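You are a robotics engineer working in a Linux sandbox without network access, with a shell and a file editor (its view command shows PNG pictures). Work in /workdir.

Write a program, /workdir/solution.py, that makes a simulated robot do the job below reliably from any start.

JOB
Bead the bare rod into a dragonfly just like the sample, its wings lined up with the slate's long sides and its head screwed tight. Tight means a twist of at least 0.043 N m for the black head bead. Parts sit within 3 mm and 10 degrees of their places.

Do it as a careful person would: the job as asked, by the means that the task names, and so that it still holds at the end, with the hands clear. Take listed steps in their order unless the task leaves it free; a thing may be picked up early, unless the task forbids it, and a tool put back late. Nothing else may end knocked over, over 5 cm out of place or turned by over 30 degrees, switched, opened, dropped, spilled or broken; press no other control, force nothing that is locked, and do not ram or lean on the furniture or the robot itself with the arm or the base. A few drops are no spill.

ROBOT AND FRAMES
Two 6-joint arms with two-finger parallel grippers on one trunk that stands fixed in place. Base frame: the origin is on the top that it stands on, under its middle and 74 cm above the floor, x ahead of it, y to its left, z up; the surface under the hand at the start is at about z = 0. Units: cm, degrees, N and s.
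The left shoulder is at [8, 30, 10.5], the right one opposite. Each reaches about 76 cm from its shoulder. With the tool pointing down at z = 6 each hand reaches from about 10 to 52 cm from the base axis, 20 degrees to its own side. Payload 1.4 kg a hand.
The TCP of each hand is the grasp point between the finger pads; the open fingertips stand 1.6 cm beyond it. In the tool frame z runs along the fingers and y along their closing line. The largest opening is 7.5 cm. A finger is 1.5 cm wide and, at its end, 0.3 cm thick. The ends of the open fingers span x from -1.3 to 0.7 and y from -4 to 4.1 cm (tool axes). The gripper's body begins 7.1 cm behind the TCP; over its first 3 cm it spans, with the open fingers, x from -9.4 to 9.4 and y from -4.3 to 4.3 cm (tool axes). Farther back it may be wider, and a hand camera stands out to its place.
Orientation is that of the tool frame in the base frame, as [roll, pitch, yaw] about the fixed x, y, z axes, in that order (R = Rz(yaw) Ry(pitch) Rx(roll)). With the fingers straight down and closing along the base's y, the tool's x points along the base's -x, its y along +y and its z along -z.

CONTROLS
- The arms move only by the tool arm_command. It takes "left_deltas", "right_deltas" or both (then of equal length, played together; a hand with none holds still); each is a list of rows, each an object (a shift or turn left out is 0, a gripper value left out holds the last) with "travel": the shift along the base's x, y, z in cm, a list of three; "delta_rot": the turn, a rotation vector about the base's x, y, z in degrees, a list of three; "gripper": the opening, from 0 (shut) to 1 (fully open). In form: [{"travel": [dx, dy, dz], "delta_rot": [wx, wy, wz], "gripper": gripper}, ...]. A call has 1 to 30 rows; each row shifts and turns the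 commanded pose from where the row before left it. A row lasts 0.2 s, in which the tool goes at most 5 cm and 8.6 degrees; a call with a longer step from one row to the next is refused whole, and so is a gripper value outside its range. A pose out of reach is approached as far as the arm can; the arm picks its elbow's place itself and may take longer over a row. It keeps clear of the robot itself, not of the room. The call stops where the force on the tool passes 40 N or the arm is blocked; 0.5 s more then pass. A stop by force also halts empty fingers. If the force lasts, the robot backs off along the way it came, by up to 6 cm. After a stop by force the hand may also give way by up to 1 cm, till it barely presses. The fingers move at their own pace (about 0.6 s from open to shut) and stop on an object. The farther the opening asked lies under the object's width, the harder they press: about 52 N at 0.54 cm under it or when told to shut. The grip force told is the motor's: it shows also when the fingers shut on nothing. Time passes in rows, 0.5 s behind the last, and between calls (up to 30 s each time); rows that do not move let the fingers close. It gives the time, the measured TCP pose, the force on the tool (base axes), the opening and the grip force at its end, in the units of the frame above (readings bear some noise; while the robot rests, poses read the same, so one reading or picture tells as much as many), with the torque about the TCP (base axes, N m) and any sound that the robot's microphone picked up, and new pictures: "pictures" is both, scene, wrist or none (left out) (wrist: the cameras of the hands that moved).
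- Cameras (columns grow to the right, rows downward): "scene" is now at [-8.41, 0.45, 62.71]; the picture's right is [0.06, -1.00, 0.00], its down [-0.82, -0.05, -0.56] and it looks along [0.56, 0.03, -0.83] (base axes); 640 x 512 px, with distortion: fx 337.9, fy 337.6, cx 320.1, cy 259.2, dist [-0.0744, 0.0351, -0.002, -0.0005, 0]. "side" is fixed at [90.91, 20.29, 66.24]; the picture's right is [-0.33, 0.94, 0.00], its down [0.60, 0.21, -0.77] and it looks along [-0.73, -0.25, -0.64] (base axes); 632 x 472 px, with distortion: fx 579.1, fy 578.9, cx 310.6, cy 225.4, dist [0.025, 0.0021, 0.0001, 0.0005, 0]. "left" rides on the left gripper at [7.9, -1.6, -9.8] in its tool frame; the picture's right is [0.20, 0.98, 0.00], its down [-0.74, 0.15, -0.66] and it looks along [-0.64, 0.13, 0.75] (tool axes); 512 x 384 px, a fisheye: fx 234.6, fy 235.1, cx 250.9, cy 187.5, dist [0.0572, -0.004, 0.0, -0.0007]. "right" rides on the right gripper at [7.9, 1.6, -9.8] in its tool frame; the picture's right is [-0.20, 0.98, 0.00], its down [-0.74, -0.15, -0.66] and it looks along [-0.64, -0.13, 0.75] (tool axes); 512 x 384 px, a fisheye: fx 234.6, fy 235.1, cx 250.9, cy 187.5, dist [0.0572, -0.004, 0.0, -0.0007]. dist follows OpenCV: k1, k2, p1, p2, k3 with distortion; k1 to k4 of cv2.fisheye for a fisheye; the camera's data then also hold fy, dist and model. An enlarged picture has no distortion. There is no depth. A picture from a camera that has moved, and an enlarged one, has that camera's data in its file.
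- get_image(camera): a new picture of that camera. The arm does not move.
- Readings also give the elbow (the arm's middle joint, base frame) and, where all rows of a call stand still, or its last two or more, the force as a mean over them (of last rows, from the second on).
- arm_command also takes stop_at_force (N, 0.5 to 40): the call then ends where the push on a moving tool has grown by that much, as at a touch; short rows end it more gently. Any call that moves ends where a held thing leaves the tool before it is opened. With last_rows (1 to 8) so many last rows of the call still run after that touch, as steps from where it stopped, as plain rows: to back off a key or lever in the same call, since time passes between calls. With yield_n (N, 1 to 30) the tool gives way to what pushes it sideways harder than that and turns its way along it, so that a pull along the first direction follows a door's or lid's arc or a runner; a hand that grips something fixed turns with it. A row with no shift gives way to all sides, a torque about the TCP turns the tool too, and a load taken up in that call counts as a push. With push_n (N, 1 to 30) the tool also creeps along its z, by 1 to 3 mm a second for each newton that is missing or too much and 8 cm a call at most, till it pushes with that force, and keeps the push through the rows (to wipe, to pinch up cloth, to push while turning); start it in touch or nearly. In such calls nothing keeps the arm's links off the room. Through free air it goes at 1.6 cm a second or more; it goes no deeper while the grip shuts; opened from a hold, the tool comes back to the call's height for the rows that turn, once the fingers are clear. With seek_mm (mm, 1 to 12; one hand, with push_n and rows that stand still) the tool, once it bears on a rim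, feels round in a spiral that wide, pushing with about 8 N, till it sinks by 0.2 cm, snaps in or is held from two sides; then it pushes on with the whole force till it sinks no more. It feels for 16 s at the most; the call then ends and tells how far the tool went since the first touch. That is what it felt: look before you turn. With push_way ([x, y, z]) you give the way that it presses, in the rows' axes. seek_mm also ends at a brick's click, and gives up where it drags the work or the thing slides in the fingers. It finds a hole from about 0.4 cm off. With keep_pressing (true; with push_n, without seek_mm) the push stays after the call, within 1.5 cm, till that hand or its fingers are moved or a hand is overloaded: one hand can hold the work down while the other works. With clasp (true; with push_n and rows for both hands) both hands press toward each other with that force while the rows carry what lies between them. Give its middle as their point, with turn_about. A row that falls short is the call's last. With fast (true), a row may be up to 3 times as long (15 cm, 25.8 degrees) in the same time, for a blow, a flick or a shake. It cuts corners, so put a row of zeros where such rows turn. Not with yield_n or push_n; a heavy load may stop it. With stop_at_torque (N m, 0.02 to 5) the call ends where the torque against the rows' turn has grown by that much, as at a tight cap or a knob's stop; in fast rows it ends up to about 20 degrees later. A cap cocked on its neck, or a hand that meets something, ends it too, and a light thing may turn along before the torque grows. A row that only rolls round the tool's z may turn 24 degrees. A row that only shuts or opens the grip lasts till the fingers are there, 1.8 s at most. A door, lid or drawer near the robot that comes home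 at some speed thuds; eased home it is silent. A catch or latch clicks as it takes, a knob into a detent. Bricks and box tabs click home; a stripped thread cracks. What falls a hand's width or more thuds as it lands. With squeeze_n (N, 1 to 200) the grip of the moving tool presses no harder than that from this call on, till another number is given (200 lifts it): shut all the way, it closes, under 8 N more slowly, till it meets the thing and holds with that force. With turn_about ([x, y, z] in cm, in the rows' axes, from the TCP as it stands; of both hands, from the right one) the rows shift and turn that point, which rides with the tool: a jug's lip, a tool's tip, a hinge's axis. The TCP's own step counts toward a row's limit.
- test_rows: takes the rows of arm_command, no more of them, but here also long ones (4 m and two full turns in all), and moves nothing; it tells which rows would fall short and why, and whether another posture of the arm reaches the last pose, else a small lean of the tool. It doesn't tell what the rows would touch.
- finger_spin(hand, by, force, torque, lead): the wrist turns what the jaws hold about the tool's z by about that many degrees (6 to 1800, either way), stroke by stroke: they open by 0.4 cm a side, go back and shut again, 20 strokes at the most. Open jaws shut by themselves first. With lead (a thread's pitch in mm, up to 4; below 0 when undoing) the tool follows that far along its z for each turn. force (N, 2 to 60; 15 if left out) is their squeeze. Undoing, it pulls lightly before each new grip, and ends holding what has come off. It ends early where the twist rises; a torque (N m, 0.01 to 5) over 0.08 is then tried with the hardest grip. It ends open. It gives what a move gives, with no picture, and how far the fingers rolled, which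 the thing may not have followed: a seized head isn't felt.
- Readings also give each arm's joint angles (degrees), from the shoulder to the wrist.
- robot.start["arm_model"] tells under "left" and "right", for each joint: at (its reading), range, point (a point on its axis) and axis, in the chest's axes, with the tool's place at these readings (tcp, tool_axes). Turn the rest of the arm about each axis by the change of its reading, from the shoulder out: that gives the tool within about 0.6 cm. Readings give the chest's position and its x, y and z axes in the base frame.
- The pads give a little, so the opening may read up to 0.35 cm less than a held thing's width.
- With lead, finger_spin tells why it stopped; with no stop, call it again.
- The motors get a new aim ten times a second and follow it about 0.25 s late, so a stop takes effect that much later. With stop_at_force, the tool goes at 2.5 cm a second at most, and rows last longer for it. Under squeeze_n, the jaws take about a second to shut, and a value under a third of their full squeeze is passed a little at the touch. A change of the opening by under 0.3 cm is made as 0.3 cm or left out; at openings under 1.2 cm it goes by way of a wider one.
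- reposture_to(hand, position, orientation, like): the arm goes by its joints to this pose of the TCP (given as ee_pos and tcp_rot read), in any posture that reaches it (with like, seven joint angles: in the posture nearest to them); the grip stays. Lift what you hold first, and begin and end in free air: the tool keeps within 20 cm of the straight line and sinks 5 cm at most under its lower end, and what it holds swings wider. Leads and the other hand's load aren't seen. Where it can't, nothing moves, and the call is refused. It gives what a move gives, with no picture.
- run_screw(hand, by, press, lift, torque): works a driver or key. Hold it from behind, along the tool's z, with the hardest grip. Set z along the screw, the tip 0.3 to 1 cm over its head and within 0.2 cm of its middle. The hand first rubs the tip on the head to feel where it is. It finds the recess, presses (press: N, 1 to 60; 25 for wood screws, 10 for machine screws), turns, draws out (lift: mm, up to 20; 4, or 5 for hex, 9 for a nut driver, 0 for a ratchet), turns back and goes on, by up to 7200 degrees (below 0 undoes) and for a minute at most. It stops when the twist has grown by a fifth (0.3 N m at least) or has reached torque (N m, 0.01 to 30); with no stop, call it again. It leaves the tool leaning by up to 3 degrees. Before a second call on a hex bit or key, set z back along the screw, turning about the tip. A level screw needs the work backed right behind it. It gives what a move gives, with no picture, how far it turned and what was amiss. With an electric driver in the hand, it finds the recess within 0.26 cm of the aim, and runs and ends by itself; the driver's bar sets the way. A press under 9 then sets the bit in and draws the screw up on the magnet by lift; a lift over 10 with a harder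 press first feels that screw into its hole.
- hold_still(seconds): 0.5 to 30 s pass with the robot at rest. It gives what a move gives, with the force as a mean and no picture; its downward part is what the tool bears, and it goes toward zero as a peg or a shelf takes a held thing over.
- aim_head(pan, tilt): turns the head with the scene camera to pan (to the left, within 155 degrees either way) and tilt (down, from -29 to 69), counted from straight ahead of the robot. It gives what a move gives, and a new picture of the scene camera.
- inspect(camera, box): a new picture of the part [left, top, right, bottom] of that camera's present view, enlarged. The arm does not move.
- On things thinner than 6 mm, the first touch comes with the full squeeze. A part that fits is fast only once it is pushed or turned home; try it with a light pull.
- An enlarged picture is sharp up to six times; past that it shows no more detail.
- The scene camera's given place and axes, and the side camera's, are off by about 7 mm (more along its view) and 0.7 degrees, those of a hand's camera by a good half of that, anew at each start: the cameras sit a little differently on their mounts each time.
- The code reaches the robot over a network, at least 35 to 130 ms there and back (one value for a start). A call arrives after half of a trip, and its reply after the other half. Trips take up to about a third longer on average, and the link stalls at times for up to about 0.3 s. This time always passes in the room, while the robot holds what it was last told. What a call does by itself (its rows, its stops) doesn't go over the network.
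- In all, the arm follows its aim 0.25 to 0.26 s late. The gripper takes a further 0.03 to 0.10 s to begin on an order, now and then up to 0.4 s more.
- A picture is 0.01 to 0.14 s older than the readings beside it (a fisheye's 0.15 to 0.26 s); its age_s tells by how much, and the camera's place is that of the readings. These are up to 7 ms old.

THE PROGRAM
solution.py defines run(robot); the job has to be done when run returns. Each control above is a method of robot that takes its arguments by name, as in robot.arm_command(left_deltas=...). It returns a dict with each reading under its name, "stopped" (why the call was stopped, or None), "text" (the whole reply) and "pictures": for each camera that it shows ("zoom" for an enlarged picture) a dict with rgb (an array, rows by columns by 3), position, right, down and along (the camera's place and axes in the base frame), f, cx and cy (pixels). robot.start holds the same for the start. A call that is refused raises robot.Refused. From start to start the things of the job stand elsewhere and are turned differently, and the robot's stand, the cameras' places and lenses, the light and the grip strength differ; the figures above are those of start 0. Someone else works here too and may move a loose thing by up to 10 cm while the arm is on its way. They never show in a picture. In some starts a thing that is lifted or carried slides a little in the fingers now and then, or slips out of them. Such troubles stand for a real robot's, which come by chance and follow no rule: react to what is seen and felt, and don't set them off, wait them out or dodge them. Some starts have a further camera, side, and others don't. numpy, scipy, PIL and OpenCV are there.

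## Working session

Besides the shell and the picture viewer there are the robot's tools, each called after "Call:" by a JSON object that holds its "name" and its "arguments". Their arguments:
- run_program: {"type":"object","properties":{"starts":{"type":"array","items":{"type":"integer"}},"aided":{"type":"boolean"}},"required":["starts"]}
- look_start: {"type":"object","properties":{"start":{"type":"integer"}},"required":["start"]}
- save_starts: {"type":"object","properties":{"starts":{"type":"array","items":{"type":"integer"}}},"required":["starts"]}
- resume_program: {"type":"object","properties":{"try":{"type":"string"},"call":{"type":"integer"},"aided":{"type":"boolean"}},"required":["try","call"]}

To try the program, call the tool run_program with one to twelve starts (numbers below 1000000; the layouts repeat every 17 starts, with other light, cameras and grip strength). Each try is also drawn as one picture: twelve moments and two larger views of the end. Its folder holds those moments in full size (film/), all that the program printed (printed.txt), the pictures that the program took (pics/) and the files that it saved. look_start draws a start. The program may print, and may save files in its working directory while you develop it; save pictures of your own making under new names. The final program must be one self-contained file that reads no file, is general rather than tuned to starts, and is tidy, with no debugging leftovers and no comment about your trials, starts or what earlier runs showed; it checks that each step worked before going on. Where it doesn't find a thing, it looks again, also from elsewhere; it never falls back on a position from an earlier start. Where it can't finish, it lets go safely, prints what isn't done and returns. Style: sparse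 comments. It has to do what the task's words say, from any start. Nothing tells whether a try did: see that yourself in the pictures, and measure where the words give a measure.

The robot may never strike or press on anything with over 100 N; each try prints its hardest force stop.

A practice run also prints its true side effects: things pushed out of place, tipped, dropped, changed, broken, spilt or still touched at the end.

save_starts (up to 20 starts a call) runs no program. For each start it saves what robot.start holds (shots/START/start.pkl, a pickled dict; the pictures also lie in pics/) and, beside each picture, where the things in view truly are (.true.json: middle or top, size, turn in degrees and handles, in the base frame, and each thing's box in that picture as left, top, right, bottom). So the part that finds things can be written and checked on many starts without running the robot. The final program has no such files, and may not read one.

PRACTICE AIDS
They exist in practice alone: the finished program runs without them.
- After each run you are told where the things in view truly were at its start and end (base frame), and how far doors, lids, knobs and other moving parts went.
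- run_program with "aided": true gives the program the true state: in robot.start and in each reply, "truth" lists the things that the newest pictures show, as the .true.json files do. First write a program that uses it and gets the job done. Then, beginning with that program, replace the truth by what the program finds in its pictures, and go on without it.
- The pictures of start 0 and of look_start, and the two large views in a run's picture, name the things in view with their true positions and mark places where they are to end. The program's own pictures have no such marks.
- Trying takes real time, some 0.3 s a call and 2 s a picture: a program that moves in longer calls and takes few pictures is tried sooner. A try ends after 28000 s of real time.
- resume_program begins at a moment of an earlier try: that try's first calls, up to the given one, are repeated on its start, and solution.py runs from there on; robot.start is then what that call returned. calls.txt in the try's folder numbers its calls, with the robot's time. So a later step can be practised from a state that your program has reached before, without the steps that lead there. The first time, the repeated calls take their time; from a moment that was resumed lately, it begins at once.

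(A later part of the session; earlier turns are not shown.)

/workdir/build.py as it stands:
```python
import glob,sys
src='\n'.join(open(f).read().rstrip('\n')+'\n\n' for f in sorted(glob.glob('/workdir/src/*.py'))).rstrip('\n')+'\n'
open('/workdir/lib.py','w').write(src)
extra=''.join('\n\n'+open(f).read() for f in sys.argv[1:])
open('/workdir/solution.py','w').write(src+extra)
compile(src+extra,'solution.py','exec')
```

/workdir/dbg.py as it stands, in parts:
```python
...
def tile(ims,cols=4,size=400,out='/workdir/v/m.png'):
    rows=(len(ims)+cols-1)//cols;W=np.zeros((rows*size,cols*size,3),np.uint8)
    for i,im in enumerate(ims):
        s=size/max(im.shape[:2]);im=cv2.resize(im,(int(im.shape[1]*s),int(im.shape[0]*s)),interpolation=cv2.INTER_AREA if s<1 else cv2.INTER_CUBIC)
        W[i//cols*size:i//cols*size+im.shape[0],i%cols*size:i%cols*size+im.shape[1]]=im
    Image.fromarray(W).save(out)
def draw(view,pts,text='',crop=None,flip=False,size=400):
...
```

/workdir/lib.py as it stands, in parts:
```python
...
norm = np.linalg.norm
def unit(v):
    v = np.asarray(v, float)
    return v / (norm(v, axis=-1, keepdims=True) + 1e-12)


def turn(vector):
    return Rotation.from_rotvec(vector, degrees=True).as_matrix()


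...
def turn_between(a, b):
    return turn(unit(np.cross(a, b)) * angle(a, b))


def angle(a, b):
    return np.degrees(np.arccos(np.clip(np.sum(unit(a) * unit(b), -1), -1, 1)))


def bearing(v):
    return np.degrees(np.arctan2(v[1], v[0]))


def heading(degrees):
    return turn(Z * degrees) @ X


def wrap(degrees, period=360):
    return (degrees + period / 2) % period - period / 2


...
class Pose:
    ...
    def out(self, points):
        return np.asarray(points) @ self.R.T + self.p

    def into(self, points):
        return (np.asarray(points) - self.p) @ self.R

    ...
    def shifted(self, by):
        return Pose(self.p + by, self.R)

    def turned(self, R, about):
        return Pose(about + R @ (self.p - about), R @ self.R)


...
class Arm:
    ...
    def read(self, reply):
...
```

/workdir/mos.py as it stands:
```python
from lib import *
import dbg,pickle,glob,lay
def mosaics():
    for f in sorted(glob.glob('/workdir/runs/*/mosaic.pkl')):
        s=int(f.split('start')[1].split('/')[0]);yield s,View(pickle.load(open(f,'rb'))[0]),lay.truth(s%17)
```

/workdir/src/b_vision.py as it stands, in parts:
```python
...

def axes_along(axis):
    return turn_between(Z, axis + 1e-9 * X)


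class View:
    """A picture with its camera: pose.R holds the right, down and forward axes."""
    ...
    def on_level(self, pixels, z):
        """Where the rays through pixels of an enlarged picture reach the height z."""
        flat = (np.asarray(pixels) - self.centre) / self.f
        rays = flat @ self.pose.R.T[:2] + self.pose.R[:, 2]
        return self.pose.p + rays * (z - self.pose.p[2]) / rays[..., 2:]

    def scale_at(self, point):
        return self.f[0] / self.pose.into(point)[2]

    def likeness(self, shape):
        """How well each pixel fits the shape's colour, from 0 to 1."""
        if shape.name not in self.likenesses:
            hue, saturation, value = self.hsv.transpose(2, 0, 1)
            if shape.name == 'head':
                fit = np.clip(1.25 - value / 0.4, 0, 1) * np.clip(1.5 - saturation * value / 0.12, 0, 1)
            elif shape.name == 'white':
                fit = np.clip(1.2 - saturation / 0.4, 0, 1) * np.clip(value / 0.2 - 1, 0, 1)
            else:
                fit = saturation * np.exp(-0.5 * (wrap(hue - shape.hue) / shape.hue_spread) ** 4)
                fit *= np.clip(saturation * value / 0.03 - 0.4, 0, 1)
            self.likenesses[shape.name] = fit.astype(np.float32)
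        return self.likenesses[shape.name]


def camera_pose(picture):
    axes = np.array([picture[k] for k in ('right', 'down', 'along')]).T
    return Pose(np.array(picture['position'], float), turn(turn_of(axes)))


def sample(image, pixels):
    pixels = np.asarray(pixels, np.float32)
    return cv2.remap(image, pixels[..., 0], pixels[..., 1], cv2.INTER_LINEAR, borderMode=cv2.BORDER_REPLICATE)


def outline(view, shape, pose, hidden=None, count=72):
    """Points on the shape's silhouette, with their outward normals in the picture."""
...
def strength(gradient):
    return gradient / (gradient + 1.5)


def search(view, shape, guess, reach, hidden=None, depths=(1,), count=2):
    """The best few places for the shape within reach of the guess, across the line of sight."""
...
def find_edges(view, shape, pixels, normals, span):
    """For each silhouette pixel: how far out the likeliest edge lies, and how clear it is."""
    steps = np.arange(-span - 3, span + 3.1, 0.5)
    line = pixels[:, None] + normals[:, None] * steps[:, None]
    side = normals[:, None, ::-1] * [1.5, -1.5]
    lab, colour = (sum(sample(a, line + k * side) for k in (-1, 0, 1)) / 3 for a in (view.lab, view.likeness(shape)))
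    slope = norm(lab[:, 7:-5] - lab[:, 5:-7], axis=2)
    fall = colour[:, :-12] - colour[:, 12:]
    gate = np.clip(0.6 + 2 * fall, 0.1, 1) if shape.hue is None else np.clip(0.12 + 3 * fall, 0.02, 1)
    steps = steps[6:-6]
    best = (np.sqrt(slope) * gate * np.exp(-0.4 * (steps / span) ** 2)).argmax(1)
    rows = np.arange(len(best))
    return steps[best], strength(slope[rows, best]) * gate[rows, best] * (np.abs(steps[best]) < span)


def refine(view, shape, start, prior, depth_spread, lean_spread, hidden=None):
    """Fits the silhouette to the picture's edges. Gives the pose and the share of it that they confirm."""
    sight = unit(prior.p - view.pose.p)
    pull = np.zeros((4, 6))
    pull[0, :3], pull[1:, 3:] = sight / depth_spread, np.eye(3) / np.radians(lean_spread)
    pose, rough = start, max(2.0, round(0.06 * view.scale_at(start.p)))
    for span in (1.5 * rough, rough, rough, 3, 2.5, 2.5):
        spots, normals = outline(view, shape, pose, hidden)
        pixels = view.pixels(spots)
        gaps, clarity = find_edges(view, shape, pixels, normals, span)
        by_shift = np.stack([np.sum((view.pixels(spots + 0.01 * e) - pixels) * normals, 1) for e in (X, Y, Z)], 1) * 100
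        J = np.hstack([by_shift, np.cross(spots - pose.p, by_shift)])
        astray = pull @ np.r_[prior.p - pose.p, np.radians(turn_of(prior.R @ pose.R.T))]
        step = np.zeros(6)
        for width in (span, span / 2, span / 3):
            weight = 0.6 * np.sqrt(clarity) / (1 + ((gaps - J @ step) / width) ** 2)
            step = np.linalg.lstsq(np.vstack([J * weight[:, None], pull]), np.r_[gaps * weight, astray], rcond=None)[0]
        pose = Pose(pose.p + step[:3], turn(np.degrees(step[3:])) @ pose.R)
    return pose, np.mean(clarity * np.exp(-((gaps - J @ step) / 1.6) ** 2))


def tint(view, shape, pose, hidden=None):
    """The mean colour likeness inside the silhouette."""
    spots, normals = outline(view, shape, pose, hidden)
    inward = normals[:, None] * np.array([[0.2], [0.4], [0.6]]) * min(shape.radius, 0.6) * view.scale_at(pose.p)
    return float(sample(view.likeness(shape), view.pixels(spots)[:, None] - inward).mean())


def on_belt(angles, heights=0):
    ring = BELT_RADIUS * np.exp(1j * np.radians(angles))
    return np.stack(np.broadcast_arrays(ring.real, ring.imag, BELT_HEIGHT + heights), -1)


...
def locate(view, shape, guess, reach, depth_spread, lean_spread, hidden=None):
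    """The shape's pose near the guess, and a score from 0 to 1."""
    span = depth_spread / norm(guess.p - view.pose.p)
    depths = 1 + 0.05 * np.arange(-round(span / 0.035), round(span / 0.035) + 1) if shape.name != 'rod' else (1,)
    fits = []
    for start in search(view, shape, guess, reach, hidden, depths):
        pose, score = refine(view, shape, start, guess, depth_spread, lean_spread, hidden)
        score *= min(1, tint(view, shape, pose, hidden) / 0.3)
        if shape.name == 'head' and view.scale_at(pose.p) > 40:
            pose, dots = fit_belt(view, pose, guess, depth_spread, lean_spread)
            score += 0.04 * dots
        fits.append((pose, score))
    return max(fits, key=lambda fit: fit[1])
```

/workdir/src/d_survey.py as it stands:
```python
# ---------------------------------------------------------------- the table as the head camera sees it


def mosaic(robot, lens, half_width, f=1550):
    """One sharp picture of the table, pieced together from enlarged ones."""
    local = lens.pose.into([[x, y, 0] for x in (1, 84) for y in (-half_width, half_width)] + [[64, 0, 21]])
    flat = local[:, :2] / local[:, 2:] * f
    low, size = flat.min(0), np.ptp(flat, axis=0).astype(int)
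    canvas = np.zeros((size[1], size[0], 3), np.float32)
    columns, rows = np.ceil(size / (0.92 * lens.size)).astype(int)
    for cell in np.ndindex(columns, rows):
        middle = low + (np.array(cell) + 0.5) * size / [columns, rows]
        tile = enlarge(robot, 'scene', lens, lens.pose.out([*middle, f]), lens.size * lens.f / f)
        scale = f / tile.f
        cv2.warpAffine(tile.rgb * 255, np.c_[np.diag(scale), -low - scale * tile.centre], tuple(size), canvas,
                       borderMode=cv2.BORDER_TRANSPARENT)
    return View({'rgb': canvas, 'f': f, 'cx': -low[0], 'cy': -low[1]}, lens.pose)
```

View /workdir/v/m.png

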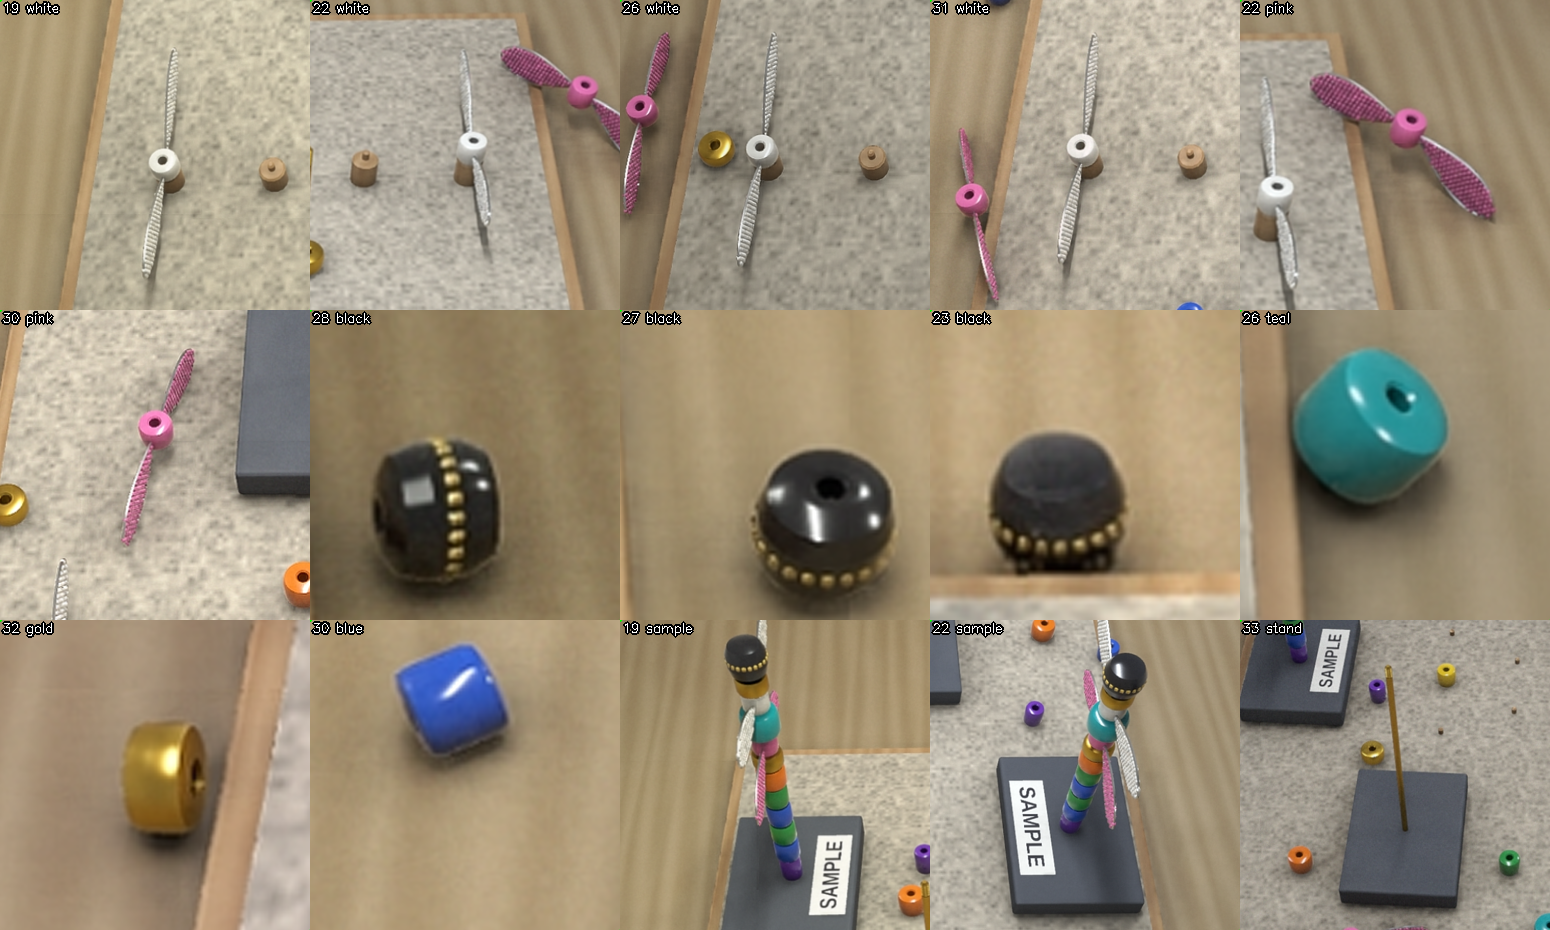

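```bash
cd /workdir && python - <<'EOF'
s=open('src/b_vision.py').read()
i=s.index('def axes_along')
s='''# ---------------------------------------------------------------- the things, and how to see them


@dataclass(eq=False)
class Shape:
    """A convex solid about its middle. Its colour is a hue with a spread, 'dark' or 'pale'."""
    name: str
    points: np.ndarray
    colour: object
    blades: tuple = ()

    def __post_init__(self):
        self.radius, self.height = self.points[:, 0].max(), np.ptp(self.points[:, 2])


def lathe(profile):
    radii, heights = np.array(profile).T
    rings = np.exp(2j * np.pi * np.arange(48) / 48) * radii[:, None]
    return np.c_[rings.real.ravel(), rings.imag.ravel(), np.repeat(heights, 48)]


def block(size):
    return (np.array(list(np.ndindex(2, 2, 2))) - 0.5) * size


def barrel(name, diameter, height, colour):
    r, h = diameter / 2, height / 2
    half = [(r - 0.02, 0.45 * h), (r - 0.07, h - 0.13), (r - 0.12, h - 0.04), (r - 0.2, h)]
    return Shape(name, lathe([(r, 0)] + half + [(a, -b) for a, b in half]), colour)


def wing_pair(name, colour, length, width, sweep):
    hub = barrel(name, 1.5, 1.2, colour)
    blade = lathe([(1, -0.08), (1, 0.08)])[:, [0, 2, 1]]
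    blade[:, 2] *= width / 2 * (1 + 0.15 * blade[:, 0]) * (1 - 0.2 * blade[:, 0] ** 2)
    blade[:, 0] = np.interp(blade[:, 0], [-1, 1], [hub.radius, length])
    hub.blades = tuple(Shape('blade', blade @ turn(Y * sweep) * [side, 1, 1], colour) for side in (1, -1))
    return hub


def rod_shape(length):
    """The rod's free length, below its tip."""
    return Shape('rod', lathe([(0.2, -length), (0.2, -0.18), (0.07, 0)]), (43, 11))


SHAPES = {s.name: s for s in (
    barrel('purple', 1.3, 1.6, (275, 22)), barrel('blue', 1.5, 1.4, (225, 16)), barrel('green', 1.5, 1.4, (118, 26)),
    barrel('orange', 1.7, 1.4, (23, 9)), barrel('gold', 1.8, 1.0, (44, 9)), barrel('teal', 2.2, 1.6, (176, 20)),
    barrel('red', 1.5, 1.4, (2, 9)), barrel('yellow', 1.5, 1.4, (44, 9)),
    wing_pair('pink', (335, 15), 5.5, 1.7, -13), wing_pair('white', 'pale', 6.55, 1.8, 9),
    Shape('head', lathe([(0.62, -1), (0.96, -0.78), (1.08, -0.3), (1.1, 0.05), (1.06, 0.4), (0.86, 0.83), (0.3, 1.02)]),
          'dark'))}
HEAD = SHAPES['head']
BELT_DOTS, BELT_RADIUS, BELT_HEIGHT = 22, 1.11, 0.05
BOARD_SIZE, SLATE_SIZE, ROD_LENGTH = np.array([62, 29, 1.0]), np.array([11, 8, 1.8]), 15.2
FELT = Shape('felt', block([60.8, 27.8, 0]), 'pale')
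SLATE = Shape('slate', block(SLATE_SIZE) - Z * SLATE_SIZE / 2, 'dark')


'''+s[i:]
i=s.index("        if shape.name not in self.likenesses");j=s.index("def camera_pose")
s=s[:i]+'''        if shape.colour not in self.likenesses:
            hue, saturation, value = self.hsv.transpose(2, 0, 1)
            if shape.colour == 'dark':
                fit = np.clip(1.4 - value / 0.45, 0, 1) * np.clip(1.5 - saturation * value / 0.12, 0, 1)
            elif shape.colour == 'pale':
                fit = np.clip(1.2 - saturation / 0.4, 0, 1) * np.clip(value / 0.15 - 1, 0, 1)
            else:
                fit = saturation * np.exp(-0.5 * np.square((wrap(hue - shape.colour[0]) / shape.colour[1]) ** 2))
                fit *= np.clip(saturation * value / 0.03 - 0.4, 0, 1)
            self.likenesses[shape.colour] = fit.astype(np.float32)
        return self.likenesses[shape.colour]


'''+s[j:]
s=s.replace("if shape.hue is None else","if shape.colour in ('dark', 'pale') else")
s=s.replace("def refine(view, shape, start, prior, depth_spread, lean_spread, hidden=None):","def refine(view, shape, start, prior, depth_spread, lean_spread, hidden=None, slack=0.06):").replace("round(0.06 * view","round(slack * view")
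s=s.replace("if shape.name == 'head' and","if shape is HEAD and")
s+='''

def hole_contrast(view, shape, pose):
    """How much darker the middle of the end that faces the camera is than the ring around it."""
    eye = unit(pose.into(view.pose.p))
    end = np.sign(eye[2]) * shape.height / 2
    inner, outer = (sample(view.hsv[..., 2], view.pixels(pose.out(lathe([(r, end)])))[None]) for r in (0.1, 0.45))
    return (1 - np.median(inner) / (np.median(outer) + 0.01)) * min(1, abs(eye[2]) / 0.35)


def belt_contrast(view, pose):
    angles = bearing(pose.into(view.pose.p)) + np.arange(-70, 70, 2.0)
    rows = sample(view.lab[..., 2], view.pixels(pose.out(on_belt(angles, np.array([[-0.3], [0], [0.3]])))))
    return np.clip(np.clip(rows[1] - np.maximum(rows[0], rows[2]), -15, 15).mean() / 8, 0, 1)


def agreement(view, shape, pose):
    """How well edges and colours bear the silhouette out just where it is."""
    spots, normals = outline(view, shape, pose, count=48)
    pixels, step = view.pixels(spots)[None], max(1, view.scale_at(pose.p) / 25)

    def change(image, way):
        return sample(image, pixels + step * way)[0] - sample(image, pixels - step * way)[0]

    slope = norm(change(view.lab, normals), axis=1) - norm(change(view.lab, normals[:, ::-1] * [1, -1]), axis=1)
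    return np.mean(strength(np.maximum(slope, 0) / 2) - change(view.likeness(shape), 2 * normals))


def wing_direction(view, shape, hub, yaws=np.arange(-90, 90, 1.5)):
    """The hub's pose, turned about its axis until the blades fit, and how well they do."""
    poses = [hub @ Pose(0 * Z, turn(Z * yaw)) for yaw in yaws]
    scores = [np.mean([agreement(view, blade, pose) for blade in shape.blades]) for pose in poses]
    return poses[np.argmax(scores)], max(scores) - np.median(scores)


def identify(view, shape, middle, reach, depth_spread):
    """The pose of a loose bead that may stand, lean or lie, and its score."""
    axes = [Z] + [heading(a) for a in range(0, 180, 30)] + [unit(heading(a) + 1.3 * Z) for a in range(0, 360, 90)]
    fits = []
    for axis in axes:
        guess = Pose(middle, axes_along(axis))
        start = search(view, shape, guess, reach, count=1)[0]
        pose, score = refine(view, shape, start, guess, depth_spread, 2 if axis is Z else 10)
        marks = belt_contrast(view, pose) if shape is HEAD else hole_contrast(view, shape, pose)
        score = (score + 0.4 * marks) * min(1, tint(view, shape, pose) / 0.3)
        fits.append((pose, score + (0.1 if axis is Z else -0.08 * min(1, abs(pose.R[2, 2]) / 0.4))))
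    return max(fits, key=lambda fit: fit[1])
'''
s=s.replace('''    def scale_at(self, point):''','''    def around(self, point, reach):
        """The part of an enlarged picture within reach of a point."""
        half = reach * self.scale_at(point)
        low = np.clip(self.pixels(point) - half, 0, self.size - 8).astype(int)
        cx, cy = self.centre - low
        rgb = self.rgb[low[1]:low[1] + int(2 * half), low[0]:low[0] + int(2 * half)]
        return View({'rgb': rgb * 255, 'f': self.f[0], 'cx': cx, 'cy': cy}, self.pose)

    def scale_at(self, point):''')
open('src/b_vision.py','w').write(s)
EOF
cat >> src/d_survey.py <<'EOF'


@dataclass(eq=False)
class Part:
    shape: Shape
    pose: Pose  # z runs through the hole, x along the wings
    score: float = 1.0


def rectangles(view, feature, z, size, band, count):
    """Level poses of the rectangles at height z whose inside stands out most in the feature."""
    step, middle = 0.3, np.array([42, 0, z])
    grid = np.dstack([*np.meshgrid(*[np.arange(-48, 48, step)] * 2), np.zeros((320, 320))])
    feature, best = cv2.blur(feature, (5, 5)), []
    for yaw in np.arange(-90, 90, 60 / size[0]):
        frame = Pose(middle, turn(Z * yaw))
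        plan, sides = sample(feature, view.pixels(frame.out(grid))), []
        for axis in (0, 1):
            kernel = np.roll([round(band / step), round(size[1 - axis] / step)], axis)
            strip = cv2.blur(plan, tuple(kernel))
            for sign in (1, -1):
                inner, outer = (np.roll(strip, sign * round((size[axis] + b) / 2 / step), 1 - axis) for b in (-band, band))
                sides.append(inner - outer)
        score = np.mean(sides, 0) + np.min(sides, 0)
        for _ in range(count):
            cell = np.unravel_index(score.argmax(), score.shape)
            best.append((score[cell], Pose(frame.out(grid[cell]), frame.R)))
            score[norm(grid - grid[cell], axis=2) < size[1]] = -9
    found = []
    for _, pose in sorted(best, key=lambda b: -b[0]):
        if all(norm(pose.p - other.p) > 0.9 * size[1] for other in found):
            found.append(pose)
    return found[:count]


def level(pose, z):
    return Pose(np.array([*pose.p[:2], z]), turn(Z * bearing(pose.R[:, 0])))


def find_board(view):
    """The board's pose. Since the board lies level, this also sets the camera's height and slant right."""
    coolness = np.log((view.rgb[..., 2] + 0.05) / (view.rgb[..., 0] + 0.05))
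    guess = rectangles(view, coolness, BOARD_SIZE[2], np.ptp(FELT.points, axis=0), 1.2, 1)[0]
    rough, _ = refine(view, FELT, guess, guess, 2, 2, slack=0.6)
    board, score = refine(view, FELT, rough, guess, 2, 2, slack=0.2)
    if score < 0.15:
        return None
    slant = turn_between(board.R[:, 2], Z)
    board = board.turned(slant, view.pose.p)
    view.pose = view.pose.turned(slant, view.pose.p).shifted(Z * (BOARD_SIZE[2] - board.p[2]))
    return level(board, BOARD_SIZE[2])


def find_slates(view):
    """Poses of the tops of the bare stand and of the sample's, which bears a label."""
    top, found = BOARD_SIZE[2] + SLATE_SIZE[2], []
    darkness = -np.log(np.clip(view.hsv[..., 2], 0.25, 1))
    for guess in rectangles(view, darkness, top - SLATE_SIZE[2] / 2, SLATE_SIZE + 0.7, 1.5, 4):
        guess = level(guess, top)
        pose, score = refine(view, SLATE, guess, guess, 0.1, 3, slack=0.4)
        pose = level(Pose(view.on_level(view.pixels(pose.p), top), pose.R), top)
        face = np.dstack([*np.meshgrid(np.linspace(-4, 4, 17), [-3, -2.5, -2, 2, 2.5, 3]), np.zeros((6, 17))])
        values = sample(view.hsv[..., 2], view.pixels(pose.out(face)))
        found.append((score, np.percentile(values, 85) / (np.percentile(values, 25) + 0.01), pose))
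    found = sorted(found, key=lambda f: -f[0])[:2]
    return [pose for _, _, pose in sorted(found, key=lambda f: f[1])] if found[1][0] > 0.25 else None


def floor_under(board, point):
    return BOARD_SIZE[2] * np.all(np.abs(board.into(point))[..., :2] < BOARD_SIZE[:2] / 2, axis=-1)


def stacked(slate, shapes):
    """The parts as they sit on a slate's rod."""
    tops = np.cumsum([s.height for s in shapes])
    return [Part(s, slate.shifted(Z * (top - s.height / 2))) for s, top in zip(shapes, tops)]


def blobs(view, shape, free):
    """Pixels that may be the middle of such a bead."""
    scale = view.f[0] / view.pose.p[2] * 0.8
    fit = view.likeness(shape)
    if shape.colour in ('dark', 'pale'):
        value = np.log(view.hsv[..., 2] + 0.1) * (1 if shape.colour == 'pale' else -1)
        near, far = (cv2.blur(value, (int(k * shape.radius * scale),) * 2) for k in (1.5, 4))
        peaks, least = (near - far) * cv2.blur(fit, (int(scale),) * 2) * free, 0.05
    else:
        mask = (fit > (0.62 if 15 < shape.colour[0] < 60 else 0.3)) * free
        peaks, least = cv2.GaussianBlur(mask.astype(np.float32), (0, 0), 0.5 * scale), 0.1
    rows, columns = np.nonzero((peaks > least) & (peaks == cv2.dilate(peaks, np.ones((int(2.2 * scale),) * 2))))
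    return np.c_[columns, rows][np.argsort(-peaks[rows, columns])]


def find_parts(view, board, fixed, shapes):
    """Loose parts in the view; the silhouettes of the fixed ones are left out."""
    free = np.zeros(view.rgb.shape[:2], np.uint8)
    ground = view.on_level(np.dstack(np.meshgrid(*[np.arange(0, n, 4) for n in view.size])), 0)
    free |= cv2.resize(np.all(np.abs(ground[..., :2] - [43, 0]) < [40, 45], axis=2).astype(np.uint8), tuple(view.size))
    for part in fixed:
        for solid in (part.shape, *part.shape.blades):
            points = part.pose.out(solid.points)
            if view.pose.into(points)[:, 2].min() > 3:
                hull = cv2.convexHull(view.pixels(points).astype(np.int32))
                cv2.fillConvexPoly(free, hull, 0)
                cv2.polylines(free, [hull], True, 0, int(0.5 * view.scale_at(part.pose.p)) + 1)
    found = []
    for shape in shapes:
        for pixel in blobs(view, shape, free)[:25 if shape is HEAD else 8]:
            rest = 1.9 if shape.blades else shape.height / 2
            middle = view.on_level(pixel, floor_under(board, view.on_level(pixel, rest + 0.8)) + rest)
            near = view.around(middle, 8 if shape.blades else 3)
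            if shape.blades:
                pose, score = locate(near, shape, Pose(middle, np.eye(3)), 0.5, 0.3, 2)
                pose, blades = wing_direction(near, shape, pose)
                score = 0.5 * score + 0.3 * hole_contrast(near, shape, pose) + blades
            elif shape is HEAD and near.around(middle, 1.2).likeness(SHAPES['gold']).max() < 0.35:
                continue
            else:
                pose, score = identify(near, shape, middle, 0.6, 0.2)
            found.append(Part(shape, pose, score))
    return distinct(found)


def distinct(parts):
    kept = []
    for part in sorted(parts, key=lambda p: -p.score):
        single = part.shape is HEAD or part.shape.blades
        if part.score > 0.3 and all(norm(part.pose.p - k.pose.p) > 1.2 and not (single and k.shape is part.shape) for k in kept):
            kept.append(part)
    return kept
EOF
python build.py; cat > t5.py <<'EOF'
from mos import *
import time,sys
ORDER=[SHAPES[n] for n in 'purple blue green blue green orange gold pink teal white gold head'.split()]
def nm(t): return next(n for n in list(SHAPES)+['board','stand','sample'] if n in t['name'])
for s,v,T in mosaics():
    if sys.argv[1:] and str(s) not in sys.argv:continue
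    t0=time.time();G={nm(t):t for t in T};b=find_board(v);st,sa=find_slates(v);off=(st.p-G['stand']['centre'])*[1,1,0]
    e=lambda p,n:f"{(p.p-G[n]['centre']-off)[:2]} {wrap(bearing(p.R[:,0])-G[n]['yaw'],180):.1f}"
    t1=time.time()
    P=find_parts(v,b,stacked(sa,ORDER)+[Part(SLATE,st),Part(SLATE,sa),Part(rod_shape(15),st.shifted(Z*15.2))],SHAPES.values())
    print(s,off[:2],e(b,'board'),e(st,'stand'),e(sa,'sample'),f'{t1-t0:.1f} {time.time()-t1:.1f}')
    left=list(P);lo=9;worst=0
    for t in T:
        n=nm(t)
        if n not in SHAPES:continue
        c=[p for p in left if p.shape.name==n and norm((p.pose.p-off-t['centre'])[:2])<1.5]
        if not c:print('   MISSING',n,t['centre']);continue
        p=c[0];left.remove(p);tl=angle(p.pose.R[:,2],Z);d=p.pose.p-off-t['centre'];lo=min(lo,p.score);worst=max(worst,norm(d[:2]))
        dy=wrap(bearing(p.pose.R[:,0])-t['yaw'],180) if p.shape.blades else 0
        if abs(wrap(tl-t['tilt'],180))>12 or norm(d[:2])>.7 or p.score<.5 or abs(dy)>4 or t['tilt']%180>10:print('   ',n,f"{p.score:.2f} tilt {tl:.0f}/{t['tilt']} dyaw {dy:.0f}",d)
    print(f'    low {lo:.2f} worst {worst:.2f} extra',[(p.shape.name,round(float(p.score),2),p.pose.p.round().tolist()[:2]) for p in left])
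EOF
python t5.py
```

```text
19 [0.18 0.72] [-0.07  0.04] 0.8 [0. 0.] 0.5 [0.04 0.38] 0.8 4.4 6.3
   MISSING white [20.5, 16.0, 3.5]
    low 1.06 worst 0.52 extra [('red', 1.18, [22.0, -1.0]), ('white', 0.44, [5.0, 33.0])]
21 [-0.99  0.47] [-0.09  0.02] 1.0 [0. 0.] 1.0 [ 0.  -0.1] 6.3 4.6 5.5
    low 0.99 worst 0.56 extra [('yellow', 1.19, [58.0, 4.0])]
22 [ 0.84 -0.3 ] [-0.25  0.03] 0.1 [0. 0.] 0.5 [-0.14 -0.29] 0.2 4.5 4.5
    blue 0.40 tilt 89/0 dyaw 0 [ 1.21 -0.68 -1.23]
    pink 1.24 tilt 0/7 dyaw -6 [ 0.49 -0.33  0.18]
   MISSING white [59.5, -16.0, 3.5]
    low 0.40 worst 1.39 extra [('red', 1.21, [59.0, 1.0]), ('white', 0.35, [36.0, -5.0])]Traceback (most recent call last):
  File "/workdir/t5.py", line 10, in <module>
    P=find_parts(v,b,stacked(sa,ORDER)+[Part(SLATE,st),Part(SLATE,sa),Part(rod_shape(15),st.shifted(Z*15.2))],SHAPES.values())
  File "/workdir/lib.py", line 789, in find_parts
    middle = view.on_level(pixel, floor_under(board, view.on_level(pixel, rest + 0.8)) + rest)
                                  ~~~~~~~~~~~^^^^^^^^^^^^^^^^^^^^^^^^^^^^^^^^^^^^^^^^^
  File "/workdir/lib.py", line 749, in floor_under
    return BOARD_SIZE[2] * np.all(np.abs(board.into(point))[..., :2] < BOARD_SIZE[:2] / 2, axis=-1)
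                                         ^^^^^^^^^^
AttributeError: 'NoneType' object has no attribute 'into'
```

```bash
cd /workdir && cat > t6.py <<'EOF'
from mos import *
ims=[]
for s,v,T in mosaics():
    if s not in(19,21,23):continue
    coolness = np.log((v.rgb[..., 2] + 0.05) / (v.rgb[..., 0] + 0.05))
    g = rectangles(v, coolness, 1, np.ptp(FELT.points, axis=0), 1.2, 1)[0]
    r,s1=refine(v, FELT, g, g, 2, 2, slack=0.6);b,s2=refine(v,FELT,r,g,2,2,slack=.2);print(s,g.p,s1,s2,b.p,b.R[:,2])
    sl=find_slates(v)
    ims.append(dbg.draw(v,[v.pixels(outline(v,FELT,b)[0]),v.pixels(outline(v,FELT,g)[0])]+[v.pixels(outline(v,SLATE,x)[0]) for x in sl]+[blobs(v,SHAPES['white'],1)[:8]],size=520))
    t=[t for t in T if 'white' in t['name']][0];n=v.around(np.array(t['centre']),8);sh=SHAPES['white']
    p,sc=locate(n,sh,Pose(np.array(t['centre'])-Z*.5,np.eye(3)),2,.3,2);p,bl=wing_direction(n,sh,p);print(sc,bl,hole_contrast(n,sh,p))
    ims.append(dbg.draw(n,[n.pixels(outline(n,x,p,count=24)[0]) for x in(sh,*sh.blades)],size=520))
dbg.tile(ims[::2]+ims[1::2],3,520)
EOF
python t6.py
```

```text
19 [37.3   6.46  1.  ] 0.7044728303546007 0.7034186296902153 [37.9   6.47  0.02] [-0.    0.01  1.  ]
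0.5922966932741187 0.49748552 0.66791415
21 [40.71  5.93  1.  ] 0.6827564856254158 0.6833481563108703 [41.61  5.87 -0.34] [-0.01  0.    1.  ]
0.5290301476499218 0.5202493 0.7373723
23 [74.79 32.93  1.  ] 0.12984170121805183 0.1407707885631594 [74.78 33.09  0.88] [-0.01 -0.    1.  ]
0.4833546699206447 0.4008479 0.69846463
```

View /workdir/v/m.png

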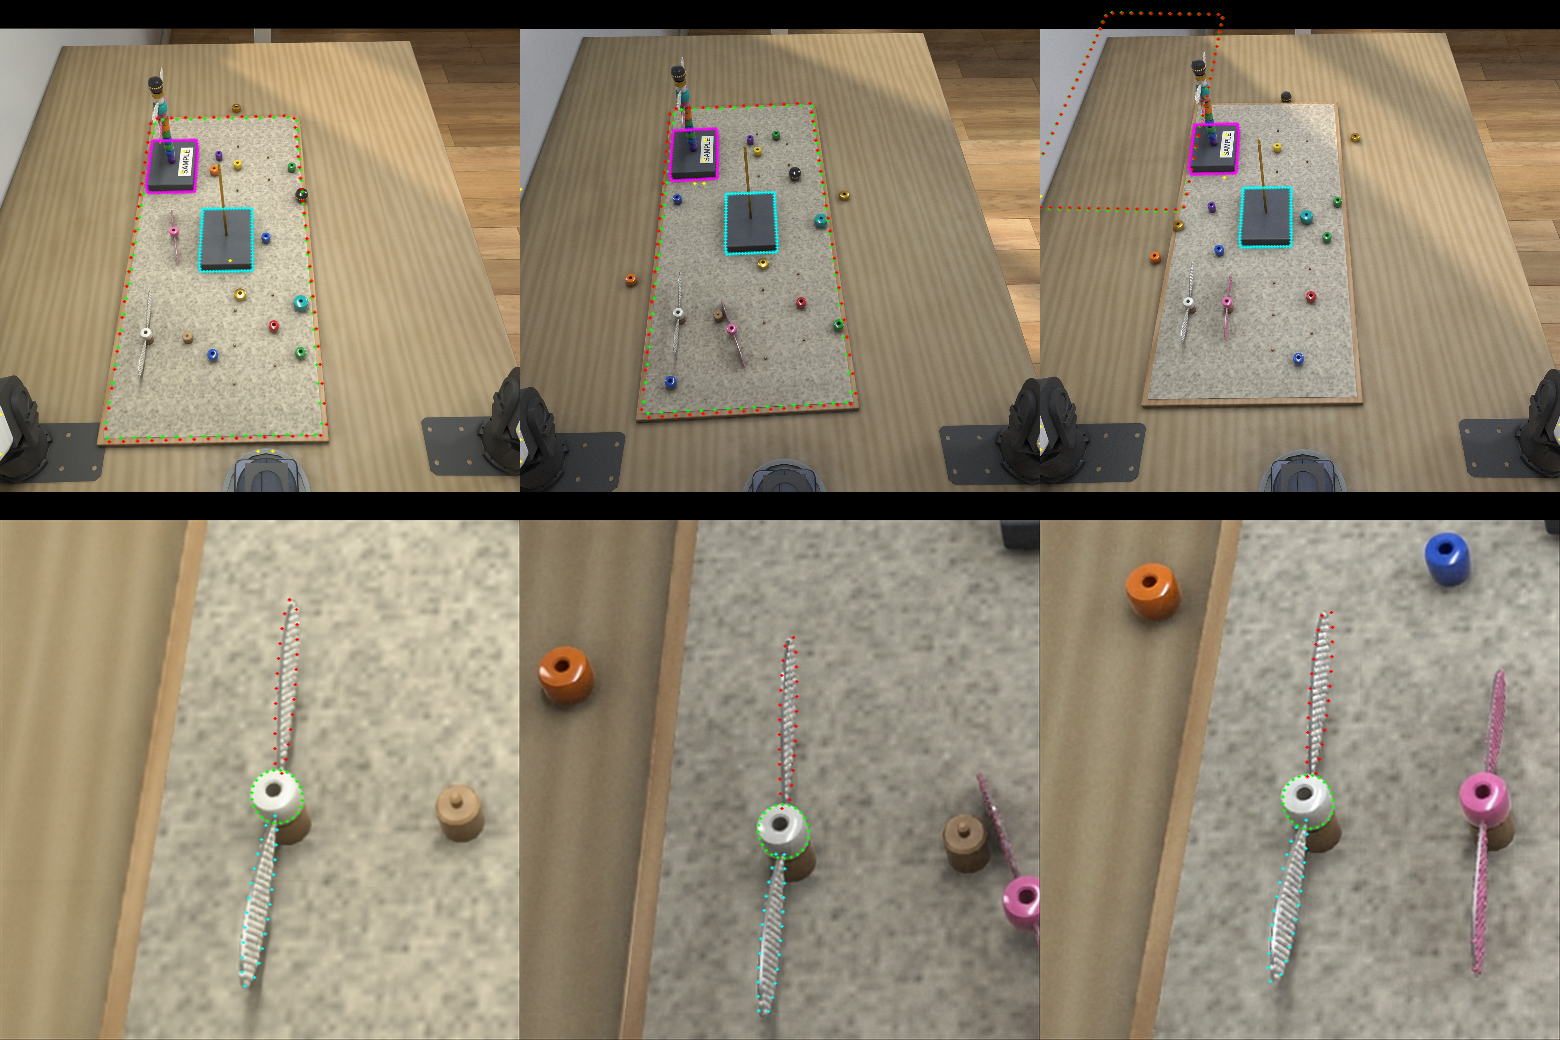

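```bash
cd /workdir && ls && wc -l src/*.py exp/*.py && cat src/a_geom.py
```

```text
__pycache__
an1.py
an2.py
an3.py
an4.py
an5.py
an6.py
an7.py
build.py
dbg.py
dev0.py
exp
kin0.py
lay.py
lib.py
mont.py
mos.py
pics
plot.py
runs
shots
solution.py
src
start0
t1.py
t2.py
t3.py
t4.py
t5.py
t6.py
v
  128 src/a_geom.py
  329 src/b_vision.py
  200 src/c_arm.py
  147 src/d_survey.py
   21 exp/common.py
   31 exp/e1.py
   29 exp/e2.py
   33 exp/e3.py
   38 exp/e4.py
   50 exp/e5.py
    6 exp/e6.py
   42 exp/proto.py
 1054 total
"""Threads beads and wings on the bare rod as on the sample, and screws the head on."""
from dataclasses import dataclass, field

import cv2
import numpy as np
from scipy.optimize import least_squares
from scipy.spatial.transform import Rotation

# ---------------------------------------------------------------- geometry (cm, degrees)

X, Y, Z = np.eye(3)
norm = np.linalg.norm


def unit(v):
    v = np.asarray(v, float)
    return v / (norm(v, axis=-1, keepdims=True) + 1e-12)


def turn(vector):
    return Rotation.from_rotvec(vector, degrees=True).as_matrix()


def turn_of(matrix):
    return Rotation.from_matrix(matrix).as_rotvec(degrees=True)


def turn_between(a, b):
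    return turn(unit(np.cross(a, b)) * angle(a, b))


def angle(a, b):
    return np.degrees(np.arccos(np.clip(np.sum(unit(a) * unit(b), -1), -1, 1)))


def bearing(v):
    return np.degrees(np.arctan2(v[1], v[0]))


def heading(degrees):
    return turn(Z * degrees) @ X


def wrap(degrees, period=360):
    return (degrees + period / 2) % period - period / 2


def attitude(azimuth, tilt, roll=0):
    """Tool axes for fingers that lean forward by tilt, toward azimuth."""
    return turn(Z * azimuth) @ turn(-Y * tilt) @ np.diag([-1., 1, -1]) @ turn(Z * roll)


@dataclass
class Pose:
    p: np.ndarray
    R: np.ndarray

    def __matmul__(self, other):
        return Pose(self.out(other.p), self.R @ other.R)

    def out(self, points):
        return np.asarray(points) @ self.R.T + self.p

    def into(self, points):
        return (np.asarray(points) - self.p) @ self.R

    def inverse(self):
        return Pose(-self.p @ self.R, self.R.T)

    def shifted(self, by):
        return Pose(self.p + by, self.R)

    def turned(self, R, about):
        return Pose(about + R @ (self.p - about), R @ self.R)


class Chain:
    """Kinematics of one arm, for many postures at once."""
    USED = [0, 1, 3, 4, 5, 6]

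    def __init__(self, model, chest):
        self.at = np.array(model['at'])[self.USED]
        self.low, self.high = np.array(model['range'], float)[self.USED].T + [[3], [-3]]
        self.low[2] = 22
        self.points = chest.out(np.array(model['point'])[self.USED])
        self.axes = unit(np.array(model['axis'])[self.USED]) @ chest.R.T
        self.skews = np.array([np.cross(np.eye(3), a) for a in self.axes])
        self.tool = chest @ Pose(np.array(model['tcp']), turn(turn_of(np.array(model['tool_axes']).T)))
        self.base = self.points[0]

    def forward(self, q):
        """Tool places, tool axes, joint places and joint axes."""
        a = np.radians(np.atleast_2d(q) - self.at)[:, :, None, None]
        steps = np.eye(3) + np.sin(a) * self.skews + (1 - np.cos(a)) * (self.skews @ self.skews)
        R, t = np.tile(np.eye(3), (len(a), 1, 1)), np.zeros((len(a), 3))
        joints, axes = [], []
        for i in range(6):
            joints.append(R @ self.points[i] + t)
            axes.append(R @ self.axes[i])
            R = R @ steps[:, i]
            t = joints[-1] - R @ self.points[i]
        return R @ self.tool.p + t, R @ self.tool.R, np.stack(joints, 1), np.stack(axes, 1)

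    def pose(self, q):
        p, R, _, _ = self.forward(q)
        return Pose(p[0], R[0])

    def solve(self, poses, seed=None):
        """Joint angles for each pose, and whether they reach it."""
        goal_p, goal_R = np.array([g.p for g in poses]), np.array([g.R for g in poses])
        q = np.zeros((len(poses), 6)) + ([0, 35, 75, 40, 90, 0] if seed is None else seed)
        if seed is None:
            wrists = goal_p + goal_R @ self.tool.into(self.points[5]) - self.base
            q[:, 0] = self.at[0] + self.axes[0, 2] * bearing(wrists.T)
        left, busy = np.zeros(len(q)), np.arange(len(q))
        for _ in range(30):
            p, R, joints, axes = self.forward(q[busy])
            error = np.hstack([goal_p[busy] - p, 20 * np.radians(turn_of(goal_R[busy] @ R.transpose(0, 2, 1)))])
            left[busy] = norm(error, axis=1)
            Jt = np.concatenate([np.cross(axes, p[:, None] - joints), 20 * axes], 2)
            step = np.degrees(np.linalg.solve(Jt @ Jt.transpose(0, 2, 1) + 0.2 * np.eye(6), Jt @ error[..., None]))[..., 0]
            step *= 20 / np.maximum(20, np.abs(step).max(1, keepdims=True))
            q[busy] = np.clip(q[busy] + step, self.low, self.high)
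            busy = busy[left[busy] > 0.002]
            if not len(busy):
                break
        return q, left < 0.05
```

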